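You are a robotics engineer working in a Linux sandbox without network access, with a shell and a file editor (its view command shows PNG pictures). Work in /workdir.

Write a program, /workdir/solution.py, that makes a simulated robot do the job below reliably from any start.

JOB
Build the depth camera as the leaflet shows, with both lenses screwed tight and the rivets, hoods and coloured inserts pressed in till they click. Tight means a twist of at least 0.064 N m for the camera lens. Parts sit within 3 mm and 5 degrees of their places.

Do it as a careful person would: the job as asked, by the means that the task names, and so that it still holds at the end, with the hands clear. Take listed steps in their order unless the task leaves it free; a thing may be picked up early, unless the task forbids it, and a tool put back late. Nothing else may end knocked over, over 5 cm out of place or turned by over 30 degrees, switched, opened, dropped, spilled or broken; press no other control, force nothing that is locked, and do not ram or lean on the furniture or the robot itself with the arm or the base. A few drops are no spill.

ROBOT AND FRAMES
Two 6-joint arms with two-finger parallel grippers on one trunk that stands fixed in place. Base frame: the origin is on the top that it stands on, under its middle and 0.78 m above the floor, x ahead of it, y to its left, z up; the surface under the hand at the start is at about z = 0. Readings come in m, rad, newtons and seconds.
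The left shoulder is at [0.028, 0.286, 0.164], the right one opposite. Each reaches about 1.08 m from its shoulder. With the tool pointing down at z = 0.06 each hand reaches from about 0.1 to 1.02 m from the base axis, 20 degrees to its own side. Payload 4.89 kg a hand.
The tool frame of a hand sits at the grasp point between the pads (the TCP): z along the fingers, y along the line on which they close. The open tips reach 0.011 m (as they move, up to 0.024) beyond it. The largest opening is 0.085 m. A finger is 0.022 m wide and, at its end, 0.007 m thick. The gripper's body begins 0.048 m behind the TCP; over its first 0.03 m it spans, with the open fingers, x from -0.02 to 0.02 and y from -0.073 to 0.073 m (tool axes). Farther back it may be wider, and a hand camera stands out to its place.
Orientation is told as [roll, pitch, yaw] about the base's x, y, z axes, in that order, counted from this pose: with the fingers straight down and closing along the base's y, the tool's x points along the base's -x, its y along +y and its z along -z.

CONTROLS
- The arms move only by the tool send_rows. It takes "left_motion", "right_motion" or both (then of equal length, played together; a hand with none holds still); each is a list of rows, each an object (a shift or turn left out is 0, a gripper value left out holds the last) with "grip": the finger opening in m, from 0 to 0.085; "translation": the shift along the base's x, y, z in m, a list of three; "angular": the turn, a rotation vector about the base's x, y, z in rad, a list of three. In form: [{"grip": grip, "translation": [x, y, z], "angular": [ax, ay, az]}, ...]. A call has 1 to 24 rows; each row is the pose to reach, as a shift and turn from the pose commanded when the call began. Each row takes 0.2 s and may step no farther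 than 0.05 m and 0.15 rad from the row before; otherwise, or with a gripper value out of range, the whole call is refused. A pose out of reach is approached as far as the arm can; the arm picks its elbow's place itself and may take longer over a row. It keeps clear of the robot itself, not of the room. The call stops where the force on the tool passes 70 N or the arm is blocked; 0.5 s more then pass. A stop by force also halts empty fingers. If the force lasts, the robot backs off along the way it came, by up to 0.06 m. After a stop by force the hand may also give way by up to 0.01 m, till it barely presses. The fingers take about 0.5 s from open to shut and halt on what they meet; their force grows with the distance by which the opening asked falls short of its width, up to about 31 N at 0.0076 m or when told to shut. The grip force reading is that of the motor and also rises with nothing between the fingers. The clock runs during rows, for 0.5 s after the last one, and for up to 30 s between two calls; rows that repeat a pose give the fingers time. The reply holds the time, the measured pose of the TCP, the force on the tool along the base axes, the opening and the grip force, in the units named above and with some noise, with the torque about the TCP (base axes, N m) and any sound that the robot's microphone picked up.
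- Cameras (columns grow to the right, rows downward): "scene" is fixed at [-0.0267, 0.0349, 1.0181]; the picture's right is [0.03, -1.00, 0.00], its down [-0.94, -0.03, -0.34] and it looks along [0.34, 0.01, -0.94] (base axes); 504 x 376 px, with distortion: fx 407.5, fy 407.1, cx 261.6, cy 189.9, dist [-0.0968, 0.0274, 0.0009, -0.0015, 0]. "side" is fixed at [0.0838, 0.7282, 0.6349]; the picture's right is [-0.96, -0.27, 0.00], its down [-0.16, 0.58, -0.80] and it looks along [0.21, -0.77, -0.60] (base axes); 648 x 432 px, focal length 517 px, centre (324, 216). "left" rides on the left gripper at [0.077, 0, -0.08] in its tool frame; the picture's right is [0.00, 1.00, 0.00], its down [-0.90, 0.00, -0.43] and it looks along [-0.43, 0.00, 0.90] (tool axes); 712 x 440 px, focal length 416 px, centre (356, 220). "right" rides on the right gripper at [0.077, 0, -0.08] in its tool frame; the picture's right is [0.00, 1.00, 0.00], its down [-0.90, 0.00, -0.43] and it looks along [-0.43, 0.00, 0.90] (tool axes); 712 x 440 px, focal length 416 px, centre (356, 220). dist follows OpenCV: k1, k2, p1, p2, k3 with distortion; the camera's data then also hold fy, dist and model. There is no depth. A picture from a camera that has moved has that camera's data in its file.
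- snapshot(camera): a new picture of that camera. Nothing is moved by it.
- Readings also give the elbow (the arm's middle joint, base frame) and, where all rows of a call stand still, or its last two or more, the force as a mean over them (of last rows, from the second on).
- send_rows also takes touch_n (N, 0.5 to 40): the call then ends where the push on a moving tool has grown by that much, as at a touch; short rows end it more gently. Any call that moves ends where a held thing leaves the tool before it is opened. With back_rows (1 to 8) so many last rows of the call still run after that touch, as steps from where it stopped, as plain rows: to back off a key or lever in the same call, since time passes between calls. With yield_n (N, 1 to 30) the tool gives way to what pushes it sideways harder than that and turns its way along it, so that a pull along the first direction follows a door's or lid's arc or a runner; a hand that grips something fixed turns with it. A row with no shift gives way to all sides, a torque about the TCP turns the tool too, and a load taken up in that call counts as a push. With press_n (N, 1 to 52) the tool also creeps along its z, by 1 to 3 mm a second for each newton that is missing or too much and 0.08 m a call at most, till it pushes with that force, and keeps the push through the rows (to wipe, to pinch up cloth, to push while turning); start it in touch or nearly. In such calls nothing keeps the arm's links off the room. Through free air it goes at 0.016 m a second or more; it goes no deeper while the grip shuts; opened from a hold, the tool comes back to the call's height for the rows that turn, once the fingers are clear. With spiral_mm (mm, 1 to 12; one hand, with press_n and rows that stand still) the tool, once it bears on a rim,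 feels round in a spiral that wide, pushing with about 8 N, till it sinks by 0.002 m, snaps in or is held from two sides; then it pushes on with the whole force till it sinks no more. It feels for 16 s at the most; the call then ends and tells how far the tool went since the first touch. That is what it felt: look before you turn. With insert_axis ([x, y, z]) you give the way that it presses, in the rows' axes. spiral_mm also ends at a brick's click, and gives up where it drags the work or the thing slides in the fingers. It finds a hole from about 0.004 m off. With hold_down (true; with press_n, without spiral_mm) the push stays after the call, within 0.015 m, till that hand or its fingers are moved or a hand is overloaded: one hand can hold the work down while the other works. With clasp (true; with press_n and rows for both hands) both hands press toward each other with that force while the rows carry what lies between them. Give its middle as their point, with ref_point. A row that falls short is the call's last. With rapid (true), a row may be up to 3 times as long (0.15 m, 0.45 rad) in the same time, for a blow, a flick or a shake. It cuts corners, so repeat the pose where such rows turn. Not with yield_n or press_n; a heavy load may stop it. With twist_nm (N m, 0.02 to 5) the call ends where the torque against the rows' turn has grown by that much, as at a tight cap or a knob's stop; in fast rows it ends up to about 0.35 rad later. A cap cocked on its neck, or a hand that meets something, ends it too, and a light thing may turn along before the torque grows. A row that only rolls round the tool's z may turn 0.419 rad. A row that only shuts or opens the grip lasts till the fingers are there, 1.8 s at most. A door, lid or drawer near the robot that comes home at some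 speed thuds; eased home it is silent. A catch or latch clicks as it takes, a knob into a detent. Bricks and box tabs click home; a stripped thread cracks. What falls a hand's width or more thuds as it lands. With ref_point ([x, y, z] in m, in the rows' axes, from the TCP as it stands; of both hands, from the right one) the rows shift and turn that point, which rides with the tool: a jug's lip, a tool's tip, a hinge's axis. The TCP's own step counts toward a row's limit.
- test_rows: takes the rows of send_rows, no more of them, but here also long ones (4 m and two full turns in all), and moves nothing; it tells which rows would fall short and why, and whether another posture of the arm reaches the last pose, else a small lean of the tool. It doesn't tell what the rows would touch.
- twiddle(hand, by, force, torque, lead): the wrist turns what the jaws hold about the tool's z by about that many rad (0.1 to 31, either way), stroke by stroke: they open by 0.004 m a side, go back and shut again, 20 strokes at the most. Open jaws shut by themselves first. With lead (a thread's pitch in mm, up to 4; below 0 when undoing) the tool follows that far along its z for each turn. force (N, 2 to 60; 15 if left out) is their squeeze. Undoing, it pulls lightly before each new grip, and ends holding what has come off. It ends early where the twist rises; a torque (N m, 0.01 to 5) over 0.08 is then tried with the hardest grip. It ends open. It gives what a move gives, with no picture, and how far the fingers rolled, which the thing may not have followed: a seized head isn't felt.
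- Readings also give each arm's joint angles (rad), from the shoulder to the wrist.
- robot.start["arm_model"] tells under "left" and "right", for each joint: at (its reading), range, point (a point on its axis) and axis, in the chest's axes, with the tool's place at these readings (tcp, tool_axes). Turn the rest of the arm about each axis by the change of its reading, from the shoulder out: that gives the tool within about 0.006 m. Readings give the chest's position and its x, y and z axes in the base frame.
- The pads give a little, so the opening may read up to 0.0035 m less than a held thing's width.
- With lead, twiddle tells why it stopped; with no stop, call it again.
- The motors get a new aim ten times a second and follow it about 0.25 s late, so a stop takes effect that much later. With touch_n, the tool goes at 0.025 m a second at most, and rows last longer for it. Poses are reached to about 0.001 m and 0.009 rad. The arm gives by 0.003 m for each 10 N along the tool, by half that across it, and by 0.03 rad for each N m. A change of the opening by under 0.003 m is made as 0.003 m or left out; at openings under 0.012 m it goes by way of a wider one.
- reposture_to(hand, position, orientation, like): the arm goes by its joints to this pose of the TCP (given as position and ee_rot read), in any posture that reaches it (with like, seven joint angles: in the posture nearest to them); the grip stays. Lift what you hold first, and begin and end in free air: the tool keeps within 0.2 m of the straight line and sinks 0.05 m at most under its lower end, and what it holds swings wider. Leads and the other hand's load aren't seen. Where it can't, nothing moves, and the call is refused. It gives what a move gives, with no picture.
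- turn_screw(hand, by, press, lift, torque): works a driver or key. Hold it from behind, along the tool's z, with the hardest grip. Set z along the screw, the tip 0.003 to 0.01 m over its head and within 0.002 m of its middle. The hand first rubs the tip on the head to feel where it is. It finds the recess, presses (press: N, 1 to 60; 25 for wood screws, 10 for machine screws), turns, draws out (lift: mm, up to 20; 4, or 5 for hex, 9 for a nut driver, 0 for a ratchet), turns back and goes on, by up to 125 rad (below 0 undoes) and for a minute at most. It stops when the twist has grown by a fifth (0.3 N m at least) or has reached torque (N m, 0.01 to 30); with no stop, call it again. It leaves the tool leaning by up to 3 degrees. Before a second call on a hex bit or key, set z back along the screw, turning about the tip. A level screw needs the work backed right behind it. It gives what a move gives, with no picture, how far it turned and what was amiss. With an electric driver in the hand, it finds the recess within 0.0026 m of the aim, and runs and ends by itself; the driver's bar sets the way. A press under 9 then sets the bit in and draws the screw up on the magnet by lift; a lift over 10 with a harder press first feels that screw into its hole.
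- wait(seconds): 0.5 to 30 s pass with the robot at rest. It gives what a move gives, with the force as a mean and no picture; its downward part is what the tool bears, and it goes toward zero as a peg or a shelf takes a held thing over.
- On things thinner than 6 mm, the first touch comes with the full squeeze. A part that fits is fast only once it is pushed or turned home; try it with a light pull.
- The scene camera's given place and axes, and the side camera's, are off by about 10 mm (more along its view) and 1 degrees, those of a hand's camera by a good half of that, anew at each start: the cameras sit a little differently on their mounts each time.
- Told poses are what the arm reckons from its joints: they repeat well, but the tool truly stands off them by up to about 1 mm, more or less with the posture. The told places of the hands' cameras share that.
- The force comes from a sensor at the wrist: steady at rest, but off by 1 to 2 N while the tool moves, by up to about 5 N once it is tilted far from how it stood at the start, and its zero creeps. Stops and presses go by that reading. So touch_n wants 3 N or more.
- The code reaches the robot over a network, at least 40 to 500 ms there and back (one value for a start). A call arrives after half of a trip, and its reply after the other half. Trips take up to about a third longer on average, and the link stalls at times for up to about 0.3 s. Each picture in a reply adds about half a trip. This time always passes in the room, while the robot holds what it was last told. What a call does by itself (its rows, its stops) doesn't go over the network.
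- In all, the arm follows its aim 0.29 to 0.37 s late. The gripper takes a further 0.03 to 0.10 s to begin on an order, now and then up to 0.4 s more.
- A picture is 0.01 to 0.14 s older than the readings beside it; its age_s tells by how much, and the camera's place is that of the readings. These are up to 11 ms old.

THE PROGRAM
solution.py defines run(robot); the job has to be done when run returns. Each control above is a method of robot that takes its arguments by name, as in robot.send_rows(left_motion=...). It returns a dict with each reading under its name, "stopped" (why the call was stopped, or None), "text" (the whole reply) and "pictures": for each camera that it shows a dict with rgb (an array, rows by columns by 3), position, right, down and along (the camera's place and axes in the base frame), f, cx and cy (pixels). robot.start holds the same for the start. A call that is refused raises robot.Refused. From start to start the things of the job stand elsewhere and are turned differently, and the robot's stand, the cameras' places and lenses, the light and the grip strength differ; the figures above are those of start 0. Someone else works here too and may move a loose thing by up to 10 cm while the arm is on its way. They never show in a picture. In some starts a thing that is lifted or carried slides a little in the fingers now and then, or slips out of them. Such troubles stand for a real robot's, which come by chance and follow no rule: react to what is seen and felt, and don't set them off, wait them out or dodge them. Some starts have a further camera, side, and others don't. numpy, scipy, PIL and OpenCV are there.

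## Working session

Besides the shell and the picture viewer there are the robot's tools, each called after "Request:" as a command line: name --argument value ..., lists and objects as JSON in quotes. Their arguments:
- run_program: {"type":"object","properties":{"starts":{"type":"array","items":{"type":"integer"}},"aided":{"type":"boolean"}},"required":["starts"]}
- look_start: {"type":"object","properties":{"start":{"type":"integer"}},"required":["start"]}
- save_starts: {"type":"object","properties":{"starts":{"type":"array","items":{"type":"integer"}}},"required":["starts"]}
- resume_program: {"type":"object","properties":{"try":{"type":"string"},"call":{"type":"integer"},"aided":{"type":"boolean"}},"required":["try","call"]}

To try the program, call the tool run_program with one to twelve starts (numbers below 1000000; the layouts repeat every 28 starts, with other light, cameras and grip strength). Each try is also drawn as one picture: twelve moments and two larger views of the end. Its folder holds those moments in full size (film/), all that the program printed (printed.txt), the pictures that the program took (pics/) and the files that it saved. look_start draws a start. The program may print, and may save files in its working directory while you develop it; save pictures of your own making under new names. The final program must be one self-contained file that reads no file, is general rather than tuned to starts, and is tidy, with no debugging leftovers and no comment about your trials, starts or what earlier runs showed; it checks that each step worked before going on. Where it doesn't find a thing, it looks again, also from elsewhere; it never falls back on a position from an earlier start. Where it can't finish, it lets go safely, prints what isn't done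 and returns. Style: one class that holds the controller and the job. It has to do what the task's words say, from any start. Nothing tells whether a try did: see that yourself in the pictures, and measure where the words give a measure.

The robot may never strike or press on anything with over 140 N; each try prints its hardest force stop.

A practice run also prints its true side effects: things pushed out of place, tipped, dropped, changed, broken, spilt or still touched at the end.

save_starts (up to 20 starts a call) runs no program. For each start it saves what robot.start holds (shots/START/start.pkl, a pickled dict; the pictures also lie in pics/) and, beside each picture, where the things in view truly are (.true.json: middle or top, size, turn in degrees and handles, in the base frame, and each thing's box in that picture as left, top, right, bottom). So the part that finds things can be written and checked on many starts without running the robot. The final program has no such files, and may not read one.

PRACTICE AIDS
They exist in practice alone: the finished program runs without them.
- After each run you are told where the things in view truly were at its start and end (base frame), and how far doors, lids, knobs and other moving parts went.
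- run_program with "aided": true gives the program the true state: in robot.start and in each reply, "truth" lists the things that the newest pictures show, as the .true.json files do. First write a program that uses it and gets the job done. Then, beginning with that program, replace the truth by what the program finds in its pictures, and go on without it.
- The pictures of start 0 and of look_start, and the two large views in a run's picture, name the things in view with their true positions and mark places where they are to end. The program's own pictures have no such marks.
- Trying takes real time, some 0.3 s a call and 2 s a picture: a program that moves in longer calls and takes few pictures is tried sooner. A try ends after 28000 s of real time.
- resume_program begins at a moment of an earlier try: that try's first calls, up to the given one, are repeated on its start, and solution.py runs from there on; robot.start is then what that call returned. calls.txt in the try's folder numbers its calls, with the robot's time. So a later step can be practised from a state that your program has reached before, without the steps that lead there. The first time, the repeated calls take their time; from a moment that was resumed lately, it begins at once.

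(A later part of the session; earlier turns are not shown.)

```bash
cd /workdir; sed -n 330,700p src/m_class.py
```

```text
            if max(gains) < 0.02 * len(spots):
                break
            chosen.append(offers.pop(int(np.argmax(gains))))
            wanted = np.maximum(wanted - chosen[-1].worth, 0)
            for offer in offers:
                offer.worth = offer.worth * np.minimum(1, np.linalg.norm(offer.sight - chosen[-1].sight, axis=1) / 0.45)
        while chosen:
            costs = [np.abs(one.joints - self.joints(one.hand)).max() + 9 * hands.index(one.hand) for one in chosen]
            offer = chosen.pop(int(np.argmin(costs)))
            self.park(other(offer.hand))
            views += self.look_from(offer.hand, [[offer.tool]])
        return views

    def close_views(self, hand, tool, point, far):
        """Views of a point from both sides of a tool pose's line of sight, and along it."""
        views = self.look_from(hand, [[aiming(tool, point, far + back) @ pose((0, aside * far, 0))
                                       for back in (0, 0.03, 0.07, 0.12)] for aside in (-0.33, 0.33, 0)])
        return views if len(views) > 1 else self.scan([hand], point[None], far + 0.06, 2, 2) + views

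    def overview(self):
        """Finds the mat, the leaflet and the circuit board roughly, from high above; tells the board's pose."""
        views = []
        for swing in (0.1, -0.15, 0.3):
            for hand in HANDS:
                self.park(hand, swing)
            views += [self.look(hand) for hand in HANDS]
            mat = find_mat(views)
            for view in views if mat is not None else ():
                grid = grid_on(mat, 0.3, 0.11, 0.01)
                tones = sample(view.tone, project(view, grid))[in_sight(view, grid) > 0.5]
                if len(tones) > 100:
                    view.cast = self.cast[view.hand] = np.median(tones - tones[:, 1:2], 0) - WOOD
            boards = oblongs(views, BOARD, Record(at=mat, half=MAT_AREA), RISER_TOP, 1) if mat is not None else []
            if boards:
                self.furnish(mat, views)
                self.floors = solids([box(900, 500, 0, 50)], mat)
                return boards[0]
        raise Setback("the mat with the circuit board is not in sight")

    def furnish(self, mat, views):
        """Notes the mat and the leaflet. The hands stay high over whatever else stands beyond the mat."""
        self.mat = mat
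        self.leaflet = solids([box(424, 10, -6, 306, 0, 5)], find_leaflet(views, mat).at)
        self.keep_out = solids([box(1400, 300, 0, 66, 0, 345), box(1400, 300, 0, 110, 0, 378)], mat)

    def calibrate(self, hand, board):
        """Finds how the hand's camera sits on its mount from views of the circuit board."""
        views = self.scan([hand], spots_on(board, 0.1, 0.025, 0.05), 0.24, 5, 5)
        found = mount_from_board(views, board) if len(views) > 2 else None
        if not found or found.share < 0.65:
            raise Setback("the %s camera does not make out the circuit board" % hand)
        self.mount[hand] = inverse(views[0].tool) @ views[0].camera
        return [behind(view, joined([])) for view in views], found.at

    def prepare(self):
        """Calibrates the cameras and finds all that is on the table."""
        board, views = self.overview(), []
        for hand in HANDS:
            seen, board = self.calibrate(hand, board)
            views += seen
        area = Record(at=self.mat, half=MAT_AREA)
        views += self.scan(HANDS[::-1], spots_on(shifted(self.mat, 0.015 * UP), 0.38, 0.18, 0.04), 0.36, 3, 9)
        mat = search(MAT, self.mat, views, spots_on(pose(), 0.02, 0.02, 0.002), np.linspace(-0.05, 0.05, 11)).at
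        mat = frame(mat[:3, 3] * [1, 1, 0], mat[:3, 0], UP)
        self.furnish(mat, views)
        for view in views:
            view.mat = mat
        holder = best_of(fit(HOLDER, at, nearest_views(views, at[:3, 3], 6), (6, 4, 2, 1), slack=LEVEL)
                         for at in oblongs(views, HOLDER, area, MAT.height, 6))
        self.floors = joined([solids(MAT.pieces, mat), solids(RISERS, shifted(board, (RISER_TOP - board[2, 3]) * UP))]
                             + ([solids(HOLDER.pieces, holder.at)] if holder and holder.share > 0.55 else []))
        self.parts[1].at, self.parts[1].lost = board, False
        self.identify(views, area, toppled=False)

    def identify(self, views, area, toppled=True):
        """Finds lost parts in these views of an area."""
        for host in [part for part in self.assembly() if part.lost]:
            raised = solids([box(2000, 2000, 0, (MAT.height + host.seat.at[2, 3]) / MM)], self.mat)
            found = find_long(host.model, views, area, None, raised, False)
            if found and found.share > 0.45:
                self.move_assembly(host, found.at)
        for kinds in (LONG_PARTS, SMALL_PARTS):
            lost = [part for part in self.parts if part.lost and not part.seat and part.model in kinds]
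            known, doubtful = joined([self.floors[1:], self.things()]), joined([self.keep_out, self.doubtful])
            models = [part.model for part in lost]
            for found in find_parts(models, views, area, known, doubtful, self.supports(kinds[0]), toppled):
                part = next(part for part in lost if part.lost and part.model is found.model)
                part.at, part.flat, part.lost = found.at, found.flat, False

    def find_on_top(self, part, views):
        """Finds a small part that lies on one of the long parts."""
        known, supports = self.things(), self.supports(part.model)
        long = [one for one in self.standing() if one.model in LONG_PARTS]
        points = np.vstack([spots_on(one.at, 0.09, 0.012, 0.0225) for one in long])
        points[:, 2] = ground_under(supports, points) + part.model.size.min() / 2
        fits = filter(None, (find_small(part.model, point, views, known, supports)
                             for point in points if len(nearest_views(views, point, 3)) == 3))
        found = best_of(one for one in fits if distances(known, middle_of(one)[None]).min() > 0.003)
        if found and found.share > 0.55 and found.merit > 3:
            part.at, part.flat, part.lost = found.at, found.flat, False

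    def look_for(self, part):
        """Searches for a lost part: around the place where it last was, then all over the table.

        After a find that came to nothing, the next search starts out wider.
        """
        areas = [(Record(at=self.mat, half=MAT_AREA), 0.33, 10), (Record(at=self.mat, half=(0.56, 0.3)), 0.38, 14)]
        if part.at is not None:
            reach = 0.12 + part.model.radius
            areas.insert(0, (Record(at=pose((*part.at[:2, 3], 0)), half=(reach, reach)), 0.3, 5))
        part.searches += 1
        for area, far, most in areas[(part.searches - 1) % len(areas):]:
            spots = spots_on(shifted(area.at, 0.015 * UP), *area.half, 0.04)
            hands = [hand for hand in HANDS if not self.held[hand]]
            views = self.scan(hands, spots[distances(self.leaflet, spots).min(1) > 0.01], far, 3, most)
            for loose in self.standing():
                near = nearest_views(views, middle_of(loose), 4)
                if not loose.seat and len(near) > 2:
                    loose.lost = fit(loose.model, loose.at, near, (3, 2, 1), self.things(loose)).share < 0.38
            if views:
                self.identify(views, area)
            if views and part.lost and part.model in SMALL_PARTS:
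                self.find_on_top(part, views)
            if not part.lost:
                return
        part.at = part.at if part.seat else None
        raise Setback("the %s is nowhere to be seen" % part.model.name)

    def doubt(self, part, reason):
        """Gives up the place where a part was thought to lie."""
        part.lost, self.doubtful = True, joined([self.doubtful, solids(part.model.pieces, part.at)])
        raise Setback("the %s %s" % (part.model.name, reason))

    def inspect(self, hand, part, tool):
        """Measures a loose part from close by, along the way that a tool pose takes to it."""
        model, others, supports = part.model, self.things(part), self.supports(part.model)
        middle = middle_of(part)
        self.park(other(hand))
        self.grip(hand, 0.085)
        views = self.close_views(hand, tool, middle, max(0.16, 2.5 * model.radius))
        if model in LONG_PARTS:
            found = either_way(model, part.at, views, others, supports)
        else:
            same = best_of(resting_fit(model, at, views, others, supports, (5, 3, 2, 1))
                           for at in leanings(model, part.at))
            same.merit *= 1.1 * np.clip(colour_share(same, views) / 0.7, 0.5, 1)
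            found = best_of([same, find_small(model, middle, views, others, supports)])
        unmoved = np.linalg.norm(middle_of(found) - middle) < 0.003
        lately = fit(model, found.at, views[-1:], (2, 1), others, LEVEL)
        if found.merit < (1.5 if unmoved else 2.5) or lately.share < min(0.4, 0.75 * found.share):
            self.doubt(part, "is not where it was")
        part.flat, part.searches = found.flat, 0
        part.at = fit(model, found.at, views, (1.5, 1), others, NEARLY_LEVEL).at if found.flat else found.at

    def sight_assembly(self, views):
        """Brings the assembly's pose up to date from views of its uppermost long part."""
        host = self.host()
        others = self.things(host)
        at = shifted(host.at, (MAT.height + host.seat.at[2, 3] - host.at[2, 3]) * UP)
        found = find_near(host.model, at, views, others, NEARLY_LEVEL)
        if found.share < 0.45 or fit(host.model, found.at, views[-1:], (2, 1), others, LEVEL).share < 0.35:
            host.lost = True
            raise Setback("the assembly is not where it was")
        self.move_assembly(host, found.at)
        host.searches = 0

    def sight_posts(self, views):
        """Refines the assembly's pose by the posts of the camera back, which guide the other long parts."""
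        back = self.parts[0]
        others = joined([self.things(back), solids(BACK.pieces[:2], back.at)])
        self.move_assembly(back, fit(POSTS, back.at, views, (3, 2, 1, 1), others, NUDGED).at)

    # ------------------------------------------------------------ choosing grips and places

    def reachable(self, hand, tools, width, opening, bodies):
        """For each tool pose: how much room the hand has to come in with this opening and close to this width."""
        tools = np.array(tools)
        gaps = self.room(hand, joints_for(hand, tools), gripper_balls(width), bodies, PARKED)
        for depth in (0, 0.025, 0.05):
            free = np.flatnonzero(gaps > 0)
            joints = joints_for(hand, tools[free] @ pose((0, 0, -depth)))
            gaps[free] = np.minimum(gaps[free], self.room(hand, joints, gripper_balls(opening), bodies, PARKED))
        return gaps

    def effort(self, hand, tools, width, play, bodies):
        """How awkward each tool pose is for a hand; infinite where there is no room for it."""
        tools = np.array(tools)
        gaps = self.reachable(hand, tools, width, min(width + play, 0.085), bodies)
        joints = joints_for(hand, tools)
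        costs = (2 * np.arccos(np.clip(-tools[:, 2, 2], -1, 1)) + 0.3 * np.abs(joints[:, 5] - joints[:, 0])
                 + np.interp(gaps, [0, 0.0025, 0.005], [7, 1.5, 0]) + 5 * MIRROR[hand][1] * tools[:, 1, 3])
        return np.where(gaps > 0.0008, costs, np.inf)

    def grasps(self, part, grips, hands, purpose, ignored=()):
        """The ways in which these hands can take a part with these grips, the best first."""
        grips = [grip for grip in grips if (part.at @ grip.tool)[2, 2] < -0.6 and grip.width < 0.07]
        found, bodies = [], self.obstacles(part, *ignored)
        for hand, width, play in itertools.product(hands, {grip.width for grip in grips}, (0.014, 0.006)):
            alike = [grip for grip in grips if grip.width == width]
            tools = [part.at @ grip.tool for grip in alike]
            for grip, tool, cost in zip(alike, tools, self.effort(hand, tools, width, play, bodies)):
                cost += grip.cost + 2 * (play < 0.01) + (len(hands) == 1) * angle_to(self.aim[hand], tool)
                cost += sum(np.interp(angle_to(miss.tool, tool), [0, 0.6], [5, 1])
                            for miss in self.misses if miss.hand == hand)
                if np.isfinite(cost):
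                    found.append(Record(hand=hand, part=part, tool=tool, in_hand=inverse(grip.tool), width=width,
                                        opening=width + play, cost=cost, purpose=purpose))
        return sorted(found, key=lambda grasp: grasp.cost)

    def seating(self, hand, part, in_hand, width, seat):
        """The turn about its axis with which a part so held goes best into a seat, or None."""
        turns, place = turns_of(part.model), self.place_of(seat)
        tools = np.array([place @ turn @ inverse(in_hand) for turn in turns])
        bodies = self.obstacles(part, *(one for one in self.assembly() if one.model in LONG_PARTS))
        costs = self.effort(hand, tools, width, 0.008, bodies) + 3 * np.abs(tools[:, :3, 1] @ place[:3, 0])
        return turns[np.argmin(costs)] if np.isfinite(costs.min()) else None

    def meetings(self, giver, part, in_hand, width):
        """Poses of the giver's tool at which the other hand can take a part from it, each with that hand's grip."""
        taker, random = other(giver), np.random.default_rng(self.setbacks)
        grips = grips_from_above(part.model, max(part.model.split + 1.5, part.model.tips))
        fingers = gripper_solids(inverse(in_hand), width)
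        balls = gripper_balls(grips[0].width + 0.014)
        grips = [grip for grip in grips if grip.cost == 0
                 and (distances(fingers, apply(grip.tool, balls[:, :3])).min(1) > balls[:, 3] - MM).all()]
        if not grips:
            return
        count = 20000
        places = np.tile(np.eye(4), (count, 1, 1))
        places[:, :3, :3] = Rotation.random(count, random_state=random).as_matrix()
        places[:, :3, 3] = random.uniform([-0.02, -0.15, 0.12], [0.15, 0.15, 0.3], (count, 3))
        places[:, :3, 3] += self.mat[:3, 3] * [1, 0.5, 0]
        picks = random.integers(len(grips), size=count)
        tools = places @ inverse(in_hand), places @ np.array([grip.tool for grip in grips])[picks]
        joints = joints_for(giver, tools[0]), joints_for(taker, tools[1])
        costs = sum(0.4 * np.abs(one[:, 5]) + np.square(one[:, 4] - np.pi / 2) + 2 * np.square(1 + tool[:, 2, 2])
                    for one, tool in zip(joints, tools))
        costs += 8 * places[:, 2, 3] + 2 * np.abs((tools[0][:, :3, 1] * tools[1][:, :3, 1]).sum(1))
        bodies = self.obstacles(part)
        for k in np.argsort(costs)[:400]:
            way = joints_for(taker, [tools[1][k] @ pose((0, 0, -back)) for back in (0, 0.04, 0.08)])
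            out = joints_for(giver, [tools[0][k] @ pose((0, 0, -back)) for back in (0, 0.05)])
            if (self.room(taker, way, balls, bodies, joints[0][k]).min() > 0.025
                    and self.room(giver, out, gripper_balls(width + 0.02), bodies, joints[1][k]).min() > 0.025):
                yield tools[0][k], grips[picks[k]]

    def to_move(self, part, hands, ignored=()):
        """The best grasp that serves to carry a part elsewhere, or None."""
        return next(iter(self.grasps(part, grips_to_move(part.model, part.at), hands, "move", ignored)), None)

    def plan(self, part, seat, hands=HANDS):
        """The next grasp that brings a part nearer to its seat; its purpose is "seat", "hand over" or "move"."""
        model, upright = part.model, part.at[2, 2] > 0.8
        best = self.to_move(part, hands) if part.misfits > 1 else None      # put down afresh, it comes to rest level
        if best:
            return best
        if upright and (part.flat or model in LONG_PARTS):
            best = next((grasp for grasp in self.grasps(part, grips_from_above(model), hands, "seat")[:40]
                         if model is BACK
                         or self.seating(grasp.hand, part, grasp.in_hand, grasp.width, seat) is not None), None)
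        elif part.flat and part.at[2, 2] < 0.5 and model in SMALL_PARTS:
            best = next((grasp for grasp in self.grasps(part, grips_from_below(model), hands, "hand over")[:8]
                         if any(self.meetings(grasp.hand, part, grasp.in_hand, grasp.width))), None)
        return best or self.to_move(part, hands)

    def clearing(self, part):
        """A grasp on a loose neighbour that is in the way of the fingers that would take a part; or None."""
        loose = [one for one in self.standing() if one is not part and not one.seat]
        wish = self.to_move(part, HANDS, loose)
        for one in loose if wish else ():
            bodies = solids(one.model.pieces, one.at)
            if self.reachable(wish.hand, [wish.tool], wish.width, wish.opening, bodies)[0] < MM:
                grasp = self.to_move(one, HANDS)
                if grasp:
                    return grasp
        return None

    def free_place(self, hand, part, rest, shunned):
        """A pose on the mat, well clear of other things, at which a hand can put down its part to rest so; or None.

        It keeps far from where the shunned part lay.
        """
        model = part.model
        rest = shifted(rest, -apply(rest, model.middle) * [1, 1, 0])
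        rest = shifted(rest, (MAT.height - apply(rest, model.points)[:, 2].min()) * UP)
        spots = spots_on(self.mat, 0.29 - model.radius, 0.09, 0.01) * [1, 1, 0]
        wish = self.mat[:3, 3] * [1, 0.3, 0]
        if model in LONG_PARTS:
            yaws = turn_between(rest, self.mat)[2] + np.array([0, np.pi])
        else:
            yaws, wish = np.arange(8) * np.pi / 4, (wish + self.aim[hand][:3, 3]) / 2
        awkward = 4 * np.linalg.norm((spots - wish) * [2, 1, 0], axis=1)
        keep_off = [(SHOULDER * MIRROR[one], 0.25) for one in HANDS] + ([(shunned.at[:3, 3], 0.15)] if shunned else [])
        for point, far in keep_off:
            awkward += 100 * np.maximum(0, far - np.linalg.norm((spots - point)[:, :2], axis=1))
        others = joined([self.floors[1:], self.leaflet, self.things()])
        places, costs = [], []
        for yaw in yaws:
            at = pose(turn=yaw * UP) @ rest
            points = apply(at, bulk(model))
            gaps = np.array([distances(others, points + spot).min() for spot in spots])
            cost = 200 * np.maximum(0, 0.045 - gaps) + awkward
            best = [k for k in np.argsort(cost)[:25] if gaps[k] > 0.004]
            places += [shifted(at, spots[k]) for k in best]
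            costs += list(cost[best])
        if places:
            tools = np.array(places) @ inverse(part.in_hand)
            costs += 0.5 * self.effort(hand, tools, self.opening(hand), 0.012, self.obstacles()[1:])
        return places[np.argmin(costs)] if places and np.isfinite(costs.min()) else None

    # ------------------------------------------------------------ handling

    def lose(self, hand):
        part, self.held[hand] = self.held[hand], None
        part.at, part.lost = self.tool(hand) @ part.in_hand, True
        raise Setback("the %s is not in the fingers" % part.model.name)

    def check_grip(self, hand):
        """Makes sure that the fingers still stand as far apart as the held part is wide."""
        part = self.held[hand]
        if part and not -0.0038 < self.opening(hand) - part.width < 0.005:
            self.lose(hand)

    def close_on(self, hand, part, width):
        """Shuts the fingers on a part, which they centre and square up."""
        in_hand = inverse(self.tool(hand)) @ part.at
        self.grip(hand, 0)
        closing, middle = in_hand[1, :3], apply(in_hand, part.model.middle)
        nearest = np.argmax(np.abs(closing))
        square = closing * ([1, 1, 0] if part.model.symmetry == 0 and nearest < 2 else np.eye(3)[nearest])
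        in_hand = turned(in_hand, middle, np.cross(in_hand[:3, :3] @ unit(square), [0, 1, 0]))
        part.in_hand, part.width, part.tries = shifted(in_hand, (0, -middle[1], 0)), width, 0
        self.held[hand] = part
        self.check_grip(hand)

    def check_hold(self, hand, views):
        """Measures in a hand's own views how far the held part has slid down, or a long one has dipped."""
        part, fingers = self.held[hand], gripper_solids(pose(), self.opening(hand))
        views = [Record(**{**vars(view), "camera": inverse(view.tool) @ view.camera, "blockers": fingers})
                 for view in views]
        slides = np.arange(-0.5, 9, 0.25)[:, None] * MM * unit(-self.tool(hand)[2, :3] * [1, 0, 1])
        slid = shifted(part.in_hand, slides[np.argmax(edge_scores(part.model, part.in_hand, views, slides))])
        if part.model in LONG_PARTS:
            slid = best_of(fit(part.model, pose(turn=(0, dip, 0)) @ slid, views, (10, 6, 4, 2, 1, 1), slack=IN_PADS)
                           for dip in (0, -0.1, 0.1)).at
        part.in_hand = slid

    def take(self, grasp):
        """Closes the fingers on a part and lifts it."""
        hand, part = grasp.hand, grasp.part
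        self.travel(hand, grasp.tool @ pose((0, 0, -0.045)), grasp.opening)
        stopped = (self.glide(hand, grasp.tool @ pose((0, 0, -0.012)), 0.006, touch_n=7)
                   or self.glide(hand, grasp.tool, 0.003, touch_n=6))
        if np.linalg.norm(self.tool(hand)[:3, 3] - grasp.tool[:3, 3]) > 0.003:
            part.lost = stopped != "out of reach"
            raise Setback("the fingers do not get to the " + part.model.name)
        self.close_on(hand, part, grasp.width)
        part.ready = grasp.purpose == "seat"
        self.back_off(hand, 0.04 * UP)
        self.check_grip(hand)

    def release(self, hand, play):
        part = self.held[hand]
        part.at, self.held[hand] = self.tool(hand) @ part.in_hand, None
        self.grip(hand, self.opening(hand) + play)

    def set_down(self, hand, shunned=None):
        """Puts what a hand holds on a free place of the mat."""
        part = self.held[hand]
        rests = [righted(part.model, part.at, UP)] if part.at[2, 2] > 0.5 else []
        rests += [levelled(part.model, at) for at in (part.at, POINTING_DOWN @ part.in_hand)]
```

```bash
cd /workdir; sed -n 700,1021p src/m_class.py; cat src/z_run.py
```

```text
        rests += [levelled(part.model, at) for at in (part.at, POINTING_DOWN @ part.in_hand)]
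        places = (self.free_place(hand, part, rest, shunned) for rest in rests)
        place = next((place for place in places if place is not None), None)
        if place is None:
            raise Setback("no free place for the " + part.model.name)
        self.travel(hand, shifted(place, 0.02 * UP) @ inverse(part.in_hand))
        self.lower(hand, 0.025)
        self.release(hand, 0.012)
        part.at, part.flat, part.misfits = place, True, 0
        self.back_off(hand, -0.05 * self.aim[hand][:3, 2])

    def drag(self, part):
        """Puts the fingertips on a part that is hemmed in, and draws it toward where there is more room."""
        model = part.model
        points = apply(part.at, model.points[::len(model.points) // 150 + 1])
        on_mat = ground_under(self.floors, points).max() > 0
        others = self.obstacles(part)[int(on_mat):]
        top = np.append(middle_of(part)[:2], points[:, 2].max())

        def awkward(way):
            squeeze = sum(max(0, 0.003 - distances(others, points + share * way).min()) for share in (0.2, 0.6, 1))
            remote = np.linalg.norm((top + way - self.mat[:3, 3]) * [2, 1, 0])
            return 50 * squeeze + remote + 0.02 * self.random.random()

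        ways = sorted((far * heading(k * np.pi / 8) for far in (0.02, 0.04) for k in range(16)), key=awkward)
        grasps = [self.to_move(Record(model=model, at=shifted(part.at, way)), HANDS, [part]) for way in ways[:16]]
        way = ways[np.argmin([awkward(way) + (0.02 * grasp.cost if grasp else 1) for way, grasp in zip(ways, grasps)])]
        tools = np.array([tool_down(top, yaw, lean) @ pose((0, 0, -tip_reach(0.004)))
                          for yaw in np.arange(12) * np.pi / 6 for lean in (0, -0.4, 0.4)])
        costs = np.array([sum(self.effort(hand, shifted(tools, shift), 0.004, 0, self.obstacles(part))
                              for shift in (0 * way, way)) for hand in HANDS])
        if np.isinf(costs.min()):
            self.doubt(part, "cannot be reached where it lies")
        side, best = np.unravel_index(np.argmin(costs), costs.shape)
        hand = HANDS[side]
        self.park(other(hand))
        self.travel(hand, shifted(tools[best], 0.02 * UP), 0.0)
        if self.nudge(hand, -0.03 * UP, 0.0015, touch_n=3):
            self.nudge(hand, way, 0.003, press_n=5)
        self.back_off(hand, 0.05 * UP)
        part.at, part.lost, part.searches = shifted(part.at, way), True, 0

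    def hand_over(self, giver):
        """Gives a part that is held by its lower end to the other hand, which takes it from above."""
        part, taker = self.held[giver], other(giver)
        for offer, grip in itertools.islice(self.meetings(giver, part, part.in_hand, part.width), 4):
            self.travel(giver, offer)
            part.at = self.tool(giver) @ part.in_hand
            self.grip(taker, grip.width + 0.024)
            shifts = (0, -0.04, -0.07), (0, 0.04, -0.07), (-0.01, 0, -0.035)
            views = self.look_from(taker, [[part.at @ grip.tool @ pose(shift)] for shift in shifts], self.look)
            if views:
                break
        else:
            raise Setback("no place to hand over the " + part.model.name)
        self.check_grip(giver)
        found = fit(part.model, part.at, views, (10, 6, 4, 2, 1, 1), slack=(0.004, 0.004, 0.004, 0.005, 0.005, 0.005))
        if found.share < 0.35:
            raise Setback("the %s hand does not make out the %s" % (taker, part.model.name))
        target = found.at @ grip.tool
        self.glide(taker, target @ pose((0, 0, -0.018)), 0.008, grip=grip.width + 0.012)
        self.settle(taker, target, np.array([0, 0, 0.02]), target[:3, 2], 0.0004)
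        ahead = (target[:3, 3] - self.tool(taker)[:3, 3]) @ target[:3, 2]
        self.glide(taker, self.aim[taker] @ pose((0, 0, ahead)), 0.003, touch_n=5)
        if np.linalg.norm(target[:3, 3] - self.tool(taker)[:3, 3]) > 0.0025:
            raise Setback("the fingers met each other while handing over the " + part.model.name)
        given = Record(model=part.model, at=found.at)
        self.close_on(taker, given, grip.width)
        self.release(giver, 0.016)
        part.in_hand, part.width, part.ready, self.held[taker] = given.in_hand, given.width, True, part
        part.at = POINTING_DOWN @ part.in_hand
        self.back_off(giver, -0.05 * self.aim[giver][:3, 2])
        self.check_grip(taker)
        self.park(giver)

    # ------------------------------------------------------------ the steps

    def fetch(self, seat):
        """Gets a part for a seat into a hand, so held that it can be put in; tells the hand."""
        for _ in range(8):
            for hand, part in self.held.items():
                if part:
                    return hand
            parts = [part for part in self.parts if part.model is seat.model and not part.seat]
            missing = [part for part in parts if part.lost and (part.at is not None or all(one.lost for one in parts))]
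            if missing:
                self.look_for(missing[0])
            part = max((part for part in parts if not part.lost), key=lambda part: part.flat + part.at[2, 2])
            draft = self.plan(part, seat) or self.clearing(part)
            if not draft:
                self.drag(part)
                continue
            self.misses.append(draft)       # till it has come off
            self.inspect(draft.hand, draft.part, draft.tool)
            self.misses.pop()
            hands = [draft.hand]
            grasp = self.plan(part, seat, hands) if draft.part is part else self.to_move(draft.part, hands)
            self.misses.append(grasp or draft)
            if not grasp:
                continue
            self.take(grasp)
            if grasp.purpose == "hand over":
                self.hand_over(grasp.hand)
            elif grasp.purpose == "move":
                self.misses.pop()
                self.set_down(grasp.hand, None if grasp.part is part else part)
        raise Setback("no good grip on the " + seat.model.name)

    def put_in(self, hand, seat):
        """Brings the held part into its seat and lets go of it."""
        part, model = self.held[hand], seat.model
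        part.tries += 1
        self.park(other(hand))
        turn = self.seating(hand, part, part.in_hand, part.width, seat)
        if turn is None:
            part.tries = np.inf
            raise Setback("the %s cannot be put in as it is held" % model.name)

        def above(height):
            return shifted(self.place_of(seat) @ turn @ inverse(part.in_hand), height * UP)

        def gap():
            return self.tool(hand)[2, 3] - above(0)[2, 3]

        entry, across = model.entry * MM, unit(above(0)[:3, 1] * [1, 1, 0])
        if model in LONG_PARTS:
            ways = [[shifted(above(entry + up), side * aside * across) for up in (0.055, 0.09, 0.14)
                     for aside in (0.11, 0.085)] for side in (-1, 1)]
        else:
            ways = [[shifted(above(entry + up), aside * across) for up in (0.035, 0.06, 0.09)]
                    for aside in (-0.05, 0.05, 0)]
        views = self.look_from(hand, ways)
        self.sight_assembly(views)
        if model in LONG_PARTS:
            self.sight_posts(views)
        self.check_hold(hand, views)
        self.travel(hand, above(entry + 0.015))
        self.glide(hand, above(entry + 0.004), 0.004)
        self.settle(hand, above(0), part.in_hand[:3, 3])
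        unloaded, seat.clicks = self.force(hand), self.clicks
        allowed = {BOARD: 0.005, LENS: 0.0055}.get(model, 0.0022)
        for force in (4, 8, 11):
            if gap() > allowed:
                self.lower(hand, gap() + 0.003, force)
        if gap() > allowed:
            self.command(hand, [{}] * 3, press_n=9, spiral_mm=3 + part.tries, insert_axis=[0, 0, -1])
            self.ease(hand, unloaded)
        self.check_grip(hand)
        if gap() > allowed:
            self.back_off(hand, (entry + 0.02 - gap()) * UP, 0.005)
            raise Setback("the %s does not go in" % model.name)
        self.release(hand, 0.009)
        part.at, part.seat, seat.part = self.place_of(seat) @ turn, seat, part
        self.back_off(hand, (model.height + 0.02) * UP)

    def confirm(self, seat, taps=2):
        """Makes sure by sight that a part sits in its seat; a long part that hangs at one end is pressed down there."""
        part, model, hand = seat.part, seat.model, seat.hand
        self.park(other(hand))
        self.grip(hand, 0.085)
        middle = middle_of(part)
        tool = self.aim[hand] if np.linalg.norm(self.aim[hand][:3, 3] - middle) < 0.2 else tool_down(middle)
        views = self.close_views(hand, tool, middle, max(0.16, 2.3 * model.radius))
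        if model in LONG_PARTS:
            others = self.things(part)
            found = find_near(model, part.at, views, others, FREE)
            found = best_of(fit(model, found.at @ pose(turn=half * UP), views, (2, 1), others) for half in (0, np.pi))
            corners = apply(found.at, [[x, y, 0] for x in (-0.1, 0.1) for y in (-0.02, 0.02)])
            rises, askew = corners[:, 2] - MAT.height - seat.at[2, 3], angle_between(found.at[:3, 0], part.at[:3, 0])
            in_line = askew < 0.1 and np.abs(found.at - part.at)[:2, 3].max() < 0.003
            seated = rises.max() < 0.0035 and (model is BACK or askew < 0.5)
            if in_line and taps and found.share > 0.5 and 0.0035 <= rises.max() < 0.018:
                end = 0.066 if rises[2:].max() > rises[:2].max() else -0.066
                face = model.pieces[1 if model is BOARD else 0]
                self.press_on(hand, apply(found.at, [end, 0, face[2] + face[5]]), 0.0, [6], self.clicks)
                return self.confirm(seat, taps - 1)
        else:
            self.sight_assembly(views)
            found = best_of(fit(model, shifted(part.at, up * UP), views, (4, 2, 1, 1), self.things(part), IN_SEAT)
                            for up in (0, 0.003, model.entry * MM))
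            off = found.at[:3, 3] - part.at[:3, 3]
            seated = np.abs(off[:2]).max() < 0.0025 and off[2] < (0.0058 if model is LENS else 0.0022)
        if found.share < 0.4 or not seated:
            part.at, part.flat, part.seat, seat.part = found.at, False, None, None
            part.misfits += 1
            raise Setback("the %s does not sit in its place" % model.name)
        if model in LONG_PARTS:
            self.move_assembly(part, levelled(model, found.at))

    def press_on(self, hand, point, opening, forces, clicks):
        """Presses the fingertips on a point, harder each time, till more than so many clicks have been heard."""
        tools = [tool_down(point + tip_reach(opening) * UP, yaw) for yaw in np.arange(24) * np.pi / 12]
        costs = self.effort(hand, tools, opening, 0, self.obstacles(*self.assembly()))
        costs += [2 * abs(tool[:3, 1] @ self.host().at[:3, 0]) + angle_to(self.aim[hand], tool) for tool in tools]
        tool = tools[np.argmin(costs)]
        self.travel(hand, shifted(tool, 0.025 * UP), opening)
        self.glide(hand, shifted(tool, 0.005 * UP), 0.005)
        self.settle(hand, tool, np.zeros(3), tolerance=0.0005)
        if self.nudge(hand, -0.009 * UP, 0.001, touch_n=3):
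            for force in forces:
                self.command(hand, [{}] * 8, press_n=force)
                if self.clicks > clicks:
                    break
        self.back_off(hand, 0.06 * UP)

    def press_home(self, seat):
        """Presses a part in till it clicks."""
        part, model = seat.part, seat.model
        opening = 0.026 if model is HOOD else 0.0
        self.press_on(seat.hand, apply(part.at, model.height * UP), opening, (18, 34, 50, 52), seat.clicks)
        if self.clicks == seat.clicks:
            raise Setback("the %s does not click" % model.name)
        part.at = shifted(part.at, -MM * UP)

    def twist(self, hand, readings=1):
        """The torque about the vertical, as the mean of the last reading and of further ones at rest."""
        moments = [self.reading[hand + "_moment"][2]]
        for _ in range(readings - 1):
            self.reading = self.robot.wait(seconds=0.5)
            moments.append(self.reading[hand + "_moment"][2])
        return np.mean(moments)

    def screw_home(self, seat):
        """Turns a lens clockwise, stroke by stroke, till it is tight."""
        hand, axis = seat.hand, self.place_of(seat)[:3, 3]
        height = axis[2] + LENS.tips * MM + tip_reach(LENS.size[1])
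        yaws = np.arange(-80, 81) * TURN_STEP
        tools = [tool_down((*axis[:2], height), -yaw) for yaw in yaws]
        rolls = np.abs(joints_for(hand, tools)[:, 5] - joints_for(hand, tools[80])[0, 0])
        room = self.reachable(hand, tools, LENS.size[1], LENS.size[1] + 0.01, self.obstacles(*self.assembly())) > 0.01
        strokes = [(start, count) for count in (23, 18, 12) for start in range(len(tools) - count)
                   if room[start:start + count + 1].all()
                   and np.abs(np.diff(rolls[start:start + count + 1])).max() < 0.3]
        if not strokes:
            raise Setback("no room to turn the camera lens")
        start, count = min(strokes, key=lambda stroke: rolls[stroke[0]:stroke[0] + stroke[1] + 1].max() - stroke[1])
        self.travel(hand, shifted(tools[start], 0.03 * UP), LENS.size[1] + 0.012)
        rise, snug, tight = 0.003, False, False
        for _ in range(700 // count):
            target = shifted(tools[start], rise * UP)
            self.aim[hand] = self.tool(hand)
            self.glide(hand, target, 0.006)
            self.settle(hand, target, np.zeros(3), tolerance=0.0004)
            untwisted, unloaded = self.twist(hand, 4 if snug else 1), self.force(hand)
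            self.grip(hand, 0)
            if abs(self.opening(hand) - LENS.size[1]) > 0.004:
                raise Setback("the camera lens is not between the fingers")
            if snug:
                twists = []
                while snug and not tight and len(twists) < 25:
                    self.command(hand, [{"angular": [0, 0, -0.04]}] * 2, press_n=5)
                    twists.append(self.twist(hand) - untwisted)
                    tight = twists[-1] > 1.6 * TIGHT or (len(twists) > 2 and np.mean(twists[-3:]) > TIGHT)
                    snug = len(twists) < 4 or np.mean(twists[-4:]) > 0.045
            else:
                rows = [{"angular": [0, 0, -TURN_STEP * min(k + 1, count)]} for k in range(count + 1)]
                snug = self.command(hand, rows, press_n=5, twist_nm=0.055) or self.twist(hand) - untwisted > 0.06
            self.ease(hand, unloaded)
            self.grip(hand, LENS.size[1] + 0.01)
            if tight:
                return self.back_off(hand, 0.05 * UP)
            rise = max(0.0, rise - angle_to(target, self.tool(hand)) / (2 * np.pi) * MM)
        raise Setback("the camera lens does not get tight")

    def fill(self, seat):
        """Does one step of the leaflet, or what is left of it."""
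        for host in [part for part in self.assembly() if part.lost]:
            self.look_for(host)
        if seat.part:
            seat.hand = other(seat.hand)        # takes over where the first did not finish
        elif seat.model is BACK:
            seat.hand = self.fetch(seat)
            part = self.held[seat.hand]
            self.set_down(seat.hand, part if part.misfits else None)
            part.seat, seat.part = seat, part
        else:
            seat.hand = self.fetch(seat)
            self.put_in(seat.hand, seat)
        self.confirm(seat)
        if seat.model in (*INSERTS, HOOD):
            self.press_home(seat)
        elif seat.model is LENS:
            self.screw_home(seat)
        seat.done, self.misses = True, []

    def recover(self, keep=True):
        """Frees the hands after a setback. With keep, a part that is still held well stays in its hand."""
        for hand in sorted(HANDS, key=lambda hand: bool(self.held[hand])):
            part = self.held[hand]
            if part and not (keep and part.ready and part.tries < 2):
                if self.route(other(hand), arm_links(other(hand), PARKED)[0][0]):
                    self.park(other(hand))
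                self.set_down(hand)
            elif not part and np.abs(self.joints(hand) - PARKED).max() > 0.3:
                back = -0.05 * self.aim[hand][:3, 2]
                self.grip(hand, self.opening(hand) + 0.01)
                self.back_off(hand, back if self.in_reach(hand, [shifted(self.aim[hand], back)]) else 0.03 * UP)

    def persist(self, action, tries):
        """Tries an action till it comes off; tells whether it did."""
        for attempt in range(tries):
            try:
                if attempt:
                    self.recover()
                action()
                return True
            except (Setback, ValueError) as setback:        # ValueError: a calculation had nothing to go on
                print("Setback:", setback)
                self.setbacks += 1
        return False

    def build(self):
        for hand in HANDS:
            self.withdraw(hand)
        if self.persist(self.prepare, 3):
            all(self.persist(lambda: self.fill(seat), 10) for seat in self.seats)
        if not all(seat.done for seat in self.seats):
            self.persist(lambda: self.recover(keep=False), 3)
        for hand in HANDS:
            self.persist(lambda: self.park(hand), 2)
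        left = [seat.model.name for seat in self.seats if not seat.done]
        print("Not done: " + ", ".join(left) if left else "The depth camera is built.")


def run(robot):
    CameraBuilder(robot).build()
```

```bash
cd /workdir; cat src/d_parts.py; cat dev.py; cat mk.sh; cat lg.sh
```

```text
# ---------------------------------------------------------------- the parts
# symmetry: in how many turns about its z axis a part looks the same (0: it is round).
# tips: how high above its origin the fingertips stay when they put it in.
# split: below this height one hand holds it when it is handed to the other.
# entry: how far above its seat it first meets the assembly.

def both_ends(make, x):
    return [make(-x), make(x)]


POSTS = shape([disc(13, 21, 42.3, -86), disc(10, 21, 42.3, 86),
               *both_ends(lambda x: disc(5.3, 42.5, 42.5, x), 86)], 0.7)
BACK = shape([box(199.4, 55.4, 0, 16.7), box(190, 45.8, 16.7, 21), *POSTS.pieces],
             name="camera back", colour="pale", symmetry=1, tips=4, entry=0)
SOCKET = box(26.8, 34.8, 2.6, 8, 16)        # of the heat sink; a board that lies flat is gripped by it
BOARD = shape([box(188, 44, 0, 2.6), *both_ends(lambda x: box(30.8, 30.8, 2.6, 8, x), 52),
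               *both_ends(lambda x: box(24.8, 24.8, 8, 8, x), 52), disc(24.8, 2.6, 8, -16), disc(18.8, 8, 8, -16),
               SOCKET, box(20.8, 28.8, 8, 8, 16), disc(14.8, 2.6, 2.6, -86), disc(11.8, 2.6, 2.6, 86)],
              name="circuit board", colour="green", symmetry=1, tips=-2.5, entry=22)
COVER = shape([box(200, 56, 0, 30), *both_ends(lambda x: disc(24, 30, 34, x), 52),
               *both_ends(lambda x: disc(16, 34, 34, x), 52), *both_ends(lambda x: disc(6, 30, 30, x), 86),
               disc(12, 30, 30, -16), disc(8, 30, 30, 16)],
              name="camera cover", colour="blue", symmetry=1, tips=12, entry=26)
SENSOR = shape([box(24, 24, 0.5, 18), box(12, 12, 18, 18)], 1.2,
               name="image sensor", colour="grey", symmetry=4, tips=8, split=7, entry=5)
PROJECTOR = shape([disc(18, 1, 18), disc(7.5, 18, 18)], 1.2,
                  name="dot projector", colour="yellow", symmetry=0, tips=8, split=7, entry=5)
SINK = shape([box(20, 28, 0, 17), *(box(1.6, 28, 17, 17, 3.067 * k) for k in range(-3, 4))], 1.6,
             name="heat sink", colour="grey", symmetry=2, tips=8, split=7, entry=5)
RIVET = shape([disc(15.7, 13, 24.3), disc(4.8, 0, 13)], 1.0,
              name="push rivet", colour="orange", symmetry=0, tips=15.5, split=11, entry=13)
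WINDOW = shape([disc(17.5, 4, 15.3), disc(11.4, 0, 4)], 1.0,
               name="projector window", colour="red", symmetry=0, tips=6.5, split=8.5, entry=4)
STATUS = shape([disc(12.6, 4, 15.3), disc(7.2, 0, 4)], 0.8,
               name="status lens", colour="green", symmetry=0, tips=6.5, split=8.5, entry=4)
LENS = shape([disc(27.6, 8, 30), disc(15.6, 0, 8), disc(21, 30, 30)], 1.4,
             name="camera lens", colour="grey", symmetry=0, tips=19, split=17, entry=8)
HOOD = shape([disc(36, 0, 34), disc(29, 34, 34), disc(29, 0, 0)],
             name="lens hood", colour="grey", symmetry=0, tips=18, split=16, entry=26)
LONG_PARTS = (BACK, BOARD, COVER)
SMALL_PARTS = (SENSOR, PROJECTOR, SINK, RIVET, WINDOW, STATUS, LENS, HOOD)
INSERTS = (RIVET, WINDOW, STATUS)

# The leaflet's steps: each part with its seat (x and z, in mm) in the axes of the camera back.
STEPS = [(BACK, 0, 0), (BOARD, 0, 21), (SENSOR, -52, 24), (SENSOR, 52, 24), (PROJECTOR, -16, 24), (SINK, 16, 24),
         (COVER, 0, 18), (RIVET, -86, 35), (RIVET, 86, 35), (WINDOW, -16, 44), (STATUS, 16, 44),
         (LENS, -52, 44), (LENS, 52, 44), (HOOD, -52, 48), (HOOD, 52, 48)]

MAT = shape([box(660, 260, 0, 6)], 6, colour="wood")
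HOLDER = shape([box(120, 24, 0, 13)], 2, colour="pale")
LEAFLET = shape([box(420, 0.6, 0, 302)], 6)
RISERS = both_ends(lambda x: box(10, 60, -8, 0, x), 57)
LEAFLET_LEAN = np.radians(30)
LEAFLET_TOP = 0.265
RISER_TOP = 0.014
SIDE_ROOM = 0.72              # to either side of the robot
TABLE_ROOM = (0.58, 0.29)     # to either side of the mat's middle, and beyond it
MAT_AREA = (0.41, 0.21)        # half the length and width of the area on and around the mat
TURN_STEP = 0.1               # rad in a row while a lens is screwed in
TIGHT = 0.1                   # N m: the 0.064 asked for, with room for friction and the sensor's noise


def middle_of(thing):
    """The middle of a part, or of a fit of one."""
    return apply(thing.at, thing.model.middle)


def bulk(model):
    """A few points on the edges of a part, and within the outline of a long one."""
    points = model.points[::len(model.points) // 60 + 1]
    return np.vstack([points, points * [1, 0.33, 1]]) if model in LONG_PARTS else points


def turns_of(model, count=24):
    """The turns about its own axis that leave a part looking the same."""
    count = model.symmetry or count
    return [pose(turn=UP * 2 * np.pi * k / count) for k in range(count)]


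def rests_of(model):
    """The ways in which a part can rest, upright first: each as a list of turns from the upright pose."""
    def spun(turn, span, count):
        return [pose(turn=UP * span * k / count) @ pose(turn=turn) for k in range(count)]

    if model.symmetry == 0:
        lying = spun((0, np.radians(92 if model in INSERTS else 90), 0), 2 * np.pi, 16)
        on_stub = [spun((0, np.radians(51), 0), 2 * np.pi, 16)] if model in (LENS, WINDOW, STATUS) else []
        return [[pose()], lying[:8]] + ([] if model is HOOD else [lying[8:], [pose(turn=(np.pi, 0, 0))], *on_stub])
    span, count = 2 * np.pi / model.symmetry, 24 // model.symmetry
    sides = [spun(side, 2 * np.pi, 16) for side in [(0, np.pi / 2, 0), (np.pi / 2, 0, 0)][:4 // model.symmetry]]
    return [spun((0, 0, 0), span, count), *sides, spun((np.pi, 0, 0), span, count)]


def righted(model, at, up):
    """A part turned the shortest way till this direction of its own points upward."""
    up = at[:3, :3] @ up
    return turned(at, apply(at, model.middle), unit(np.cross(up, UP)) * angle_between(up, UP))


def levelled(model, at):
    """The nearest pose in which a part rests on level ground."""
    up = at[2, :3]
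    ups = [turns[0][2, :3] for turns in rests_of(model)]
    if model.symmetry == 0:
        ups = [-UP] + [np.array([*unit(up[:2]) * np.hypot(*one[:2]), one[2]]) for one in ups]
    else:
        ups = [*np.eye(3), *-np.eye(3)]
    return righted(model, at, max(ups, key=lambda one: one @ up))


def grips_from_above(model, tips=None, span=3):
    """Grips with which a part can be put in: the tool in the part's axes, the width held, and a cost."""
    alongs = np.arange(-span, span + 1) * 0.012 if model in LONG_PARTS else (0,)
    holds = [(along, (tips or model.tips) * MM, model.size[1], 60 * abs(along)) for along in alongs]
    if model is BOARD:
        holds.append((SOCKET[0], 3.6 * MM, 2 * SOCKET[4], 4))
    turns = turns_of(model) if model.symmetry in (0, 4) else [pose(), pose(turn=UP * np.pi)]
    grips = []
    for turn, lean, (along, height, width, cost) in itertools.product(turns, (0, -0.2, 0.2, -0.4, 0.4), holds):
        tool = tool_down((np.sign(lean) * 0.005, 0, height), 0, lean)
        tool = tool @ pose((np.sign(lean) * PAD_HALF_WIDTH, 0, -tip_reach(width)))
        grips.append(Record(tool=pose((along, 0, 0)) @ turn @ tool, width=width, cost=8 * abs(lean) + cost))
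    return grips


def grips_from_below(model):
    """Grips on the lower end of a part that leave its upper end free for the other hand."""
    grips = []
    for turn in turns_of(model) if model.symmetry == 0 else turns_of(SENSOR):
        across = 1 if abs(turn[0, 0]) > 0.5 else 0
        width = max(2 * piece[3 + across] for piece in model.pieces if piece[2] - piece[5] < model.split * MM)
        for slant, side, depth in itertools.product((0.55, 0.8, 1.05, 1.3, np.pi / 2), (-1, 1), (0.35, 0.2)):
            radial = -depth * model.size[:2].min() * np.cos(2 * slant)
            tool = pose((side * radial, 0, model.split * MM), (0, side * slant, 0))
            tool = tool @ pose((side * PAD_HALF_WIDTH, 0, -tip_reach(width)))
            grips.append(Record(tool=turn @ tool, width=width, cost=8 * (0.35 - depth)))
    return grips


def grips_to_move(model, at):
    """Grips with which a part can be carried off as it lies at this pose."""
    if model in LONG_PARTS:
        return grips_from_above(model, span=7)
    centre, size = model.pieces[0][:3], 2 * model.pieces[0][3:6]
    up = UP.copy() if abs(at[2, 2]) > 0.5 else np.eye(3)[np.argmax(np.abs(at[2, :3]))]
    up *= np.sign(up @ at[2, :3])
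    if model.symmetry == 0 and up[2]:
        closings = [(heading(angle), size[0], 0) for angle in np.arange(24) * np.pi / 12]
    elif model.symmetry == 0:
        up = unit(at[2, :3] * [1, 1, 0])
        closings = [(side * np.cross(up, UP), size[0], 0) for side in (-1, 1)]
        closings += [(side * UP, model.size[2], 9 if model is RIVET else 3) for side in (-1, 1)]
    else:
        closings = [(side * axis, size @ axis, 0) for axis in np.eye(3) for side in (-1, 1) if axis @ up == 0]
    height = size[2] if up[2] else size[:2] @ np.abs(up[:2]) / np.abs(up[:2]).sum()
    grips = []
    leans = np.arange(-3, 4) * 0.3
    for (closing, width, cost), lean, aside, low in itertools.product(closings, leans, (0, -0.007, 0.007), (0.3, 0.42)):
        middle = centre + (model.middle - centre) @ closing * closing
        corner = np.array([aside + (lean and 0.0015 / np.tan(lean)), 0, (low - 0.5) * height])
        tool = tool_down(corner, 0, lean) @ pose((np.sign(lean) * PAD_HALF_WIDTH, 0, -tip_reach(width)))
        if aside == 0 or aside * lean <= 0 and abs(lean) < 0.5:
            grips.append(Record(tool=frame(middle, np.cross(closing, up), up) @ tool, width=width,
                                cost=cost + 4 * abs(lean) + 200 * abs(aside) + 8 * (low - 0.3)))
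    return grips
import sys,pickle,time,glob
for f in sorted(glob.glob('/workdir/src/[a-y]_*.py')): exec(compile(open(f).read(),f,'exec'))
from mont import mont
np.set_printoptions(precision=3,suppress=True,linewidth=200)
def loadviews(run,cal):
    S=pickle.load(open(f'runs/{run}/shots.pkl','rb')); y=np.load(cal);V=[]
    for s in S:
        v=make_view(s,s['hand']);x=y[:6] if s['hand']=='left' else y[6:12]
        v.camera=v.told@pose(x[3:],x[:3]);v.tag=s['tag'];v.read=s['read'];v.truth=s['truth'];V.append(v)
    return V
def overlay(v,model,at,n=400,half=None,others=None,more=()):
    e=outline(model,at,v,others);c=project(v,apply(at,model.middle))
    half=half or model.radius*1.15*416/np.linalg.norm(apply(at,model.middle)-v.camera[:3,3])
    k=n/(2*half);u,w=np.meshgrid(np.arange(n),np.arange(n))
    im=cv2.remap(np.ascontiguousarray(v.rgb[...,::-1]),((u-n/2)/k+c[0]).astype('f4'),((w-n/2)/k+c[1]).astype('f4'),cv2.INTER_CUBIC)
    im=((im/255.)**0.65*255).astype('u1')
    for ee in [e]+[outline(m,a,v,others) for m,a in more]:
      for p in ee.pixels: cv2.circle(im,tuple((((p-c)*k+n/2)*8).astype(int)),8,(255,0,255),-1,cv2.LINE_AA,3)
    return im
def dims(make,x,at,views,slack=(0.02,)*3+(0.3,)*3,its=6):
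    x=np.array(x,float);x0=x.copy();e0=at
    for it in range(its):
        m=make(*x);r=fit(m,at,views,(3,1.5,1) if it==0 else (1.5,1),slack=slack);at=r.at
        J=[];G=[];W=[];blur=1.8 if it<2 else 0.9
        for v in views:
            e=outline(m,at,v)
            if not len(e.points): continue
            o,c=edge_peaks(v,e.pixels,e.normals,5);g,t=match_edges(o,c,np.zeros(len(o)),blur)
            S=edge_slopes(v,apply(at,e.points),e.normals,apply(at,m.middle));cols=[]
            P=np.array(m.pieces)[e.owners]
            for k in range(len(x)):
                y=x.copy();y[k]+=0.01;Q=np.array(make(*y).pieces)[e.owners]
                d=(Q[:,:3]+(e.points-P[:,:3])/(P[:,3:6]+1e-12)*Q[:,3:6]-e.points)/0.01
                cols.append((S[:,:3]*(d@at[:3,:3].T)).sum(1))
            J.append(np.c_[S,np.array(cols).T]);G.append(g);W.append(t*e.lengths)
        J=np.vstack(J);G=np.concatenate(G);W=np.concatenate(W)
        A=(J.T*W)@J+np.diag(np.r_[1/np.square(slack),np.ones(len(x))*0.5]);s=np.linalg.solve(A,(J.T*W)@G)
        x+=s[6:];pv=apply(at,m.middle);at=pose(pv+s[:3],s[3:6])@shifted(at,-pv)
    print(dict(zip(make.__code__.co_varnames,[float(a) for a in x.round(2)])),'share %.2f'%r.share,'at',at[:3,3]*1e3,'z',at[:3,2])
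    return make(*x),at
exec(open('/workdir/xbase.py').read())
np.set_printoptions(precision=2,suppress=True,linewidth=200)
def views_of(run,told=False):
    import glob
    V=[]
    for s in pickle.load(open((glob.glob(f'/workdir/runs/{run}/views.pkl')+glob.glob(f'/workdir/runs/{run}*/views.pkl'))[0],'rb')):
        if 'png' in s: s['rgb']=cv2.imdecode(s['png'],1)
        t=s['tool']@CAMERA_MOUNT;v=make_view(dict(rgb=s['rgb'],f=416.,cx=356.,cy=220.),s['hand'],s['tool'],CAMERA_MOUNT)
        v.camera=t if told else s['camera'];v.blockers=s['blockers'];v.tool=s['tool'];v.n=s['n'];v.extra=s;V.append(v)
    return V
def bgr(v,g=0.75): return ((v.rgb[...,::-1]/255.)**g*255).astype('u1')
class Fake:
    class Refused(Exception): pass
    def test_rows(s,**k): return {'text':''}
    def __init__(s,start=0):
        s.start=dict(pickle.load(open(f'/workdir/shots/{start}/start.pkl','rb')));s.n=0
def offline(state=None,start=0):
    b=Dev(Fake(start))
    if state: b.restore(state)
    return b
def put_arm(b,h,q,op=0.085):
    T=arm_links(h,q)[0][0];b.aim[h]=T
    b.reading[h+'_position']=T[:3,3];b.reading[h+'_ee_rot']=Rotation.from_matrix((T@POINTING_DOWN.T)[:3,:3]).as_euler('xyz');b.reading[h+'_joint angles']=np.insert(q,2,0);b.reading[h+'_gripper_width']=op
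#!/bin/bash
# mk.sh [state file under runs/] [hook file]
echo "RESUME='$1'" > xr.py; python build.py xbase.py xr.py $2
#!/bin/bash
# lg.sh run [from step] [to step]
sed -n "/checkpoint ${2:-0}\$/,/checkpoint ${3:-99}\$/p" runs/$1/log.txt | sed -e "s/{'touch_n': \([0-9]*\)}/t\1/; s/'insert_axis': \[0, 0, -1\]//; s/ tilt 0\/0//; s/  */ /g; s/'//g" | cut -c1-150
```

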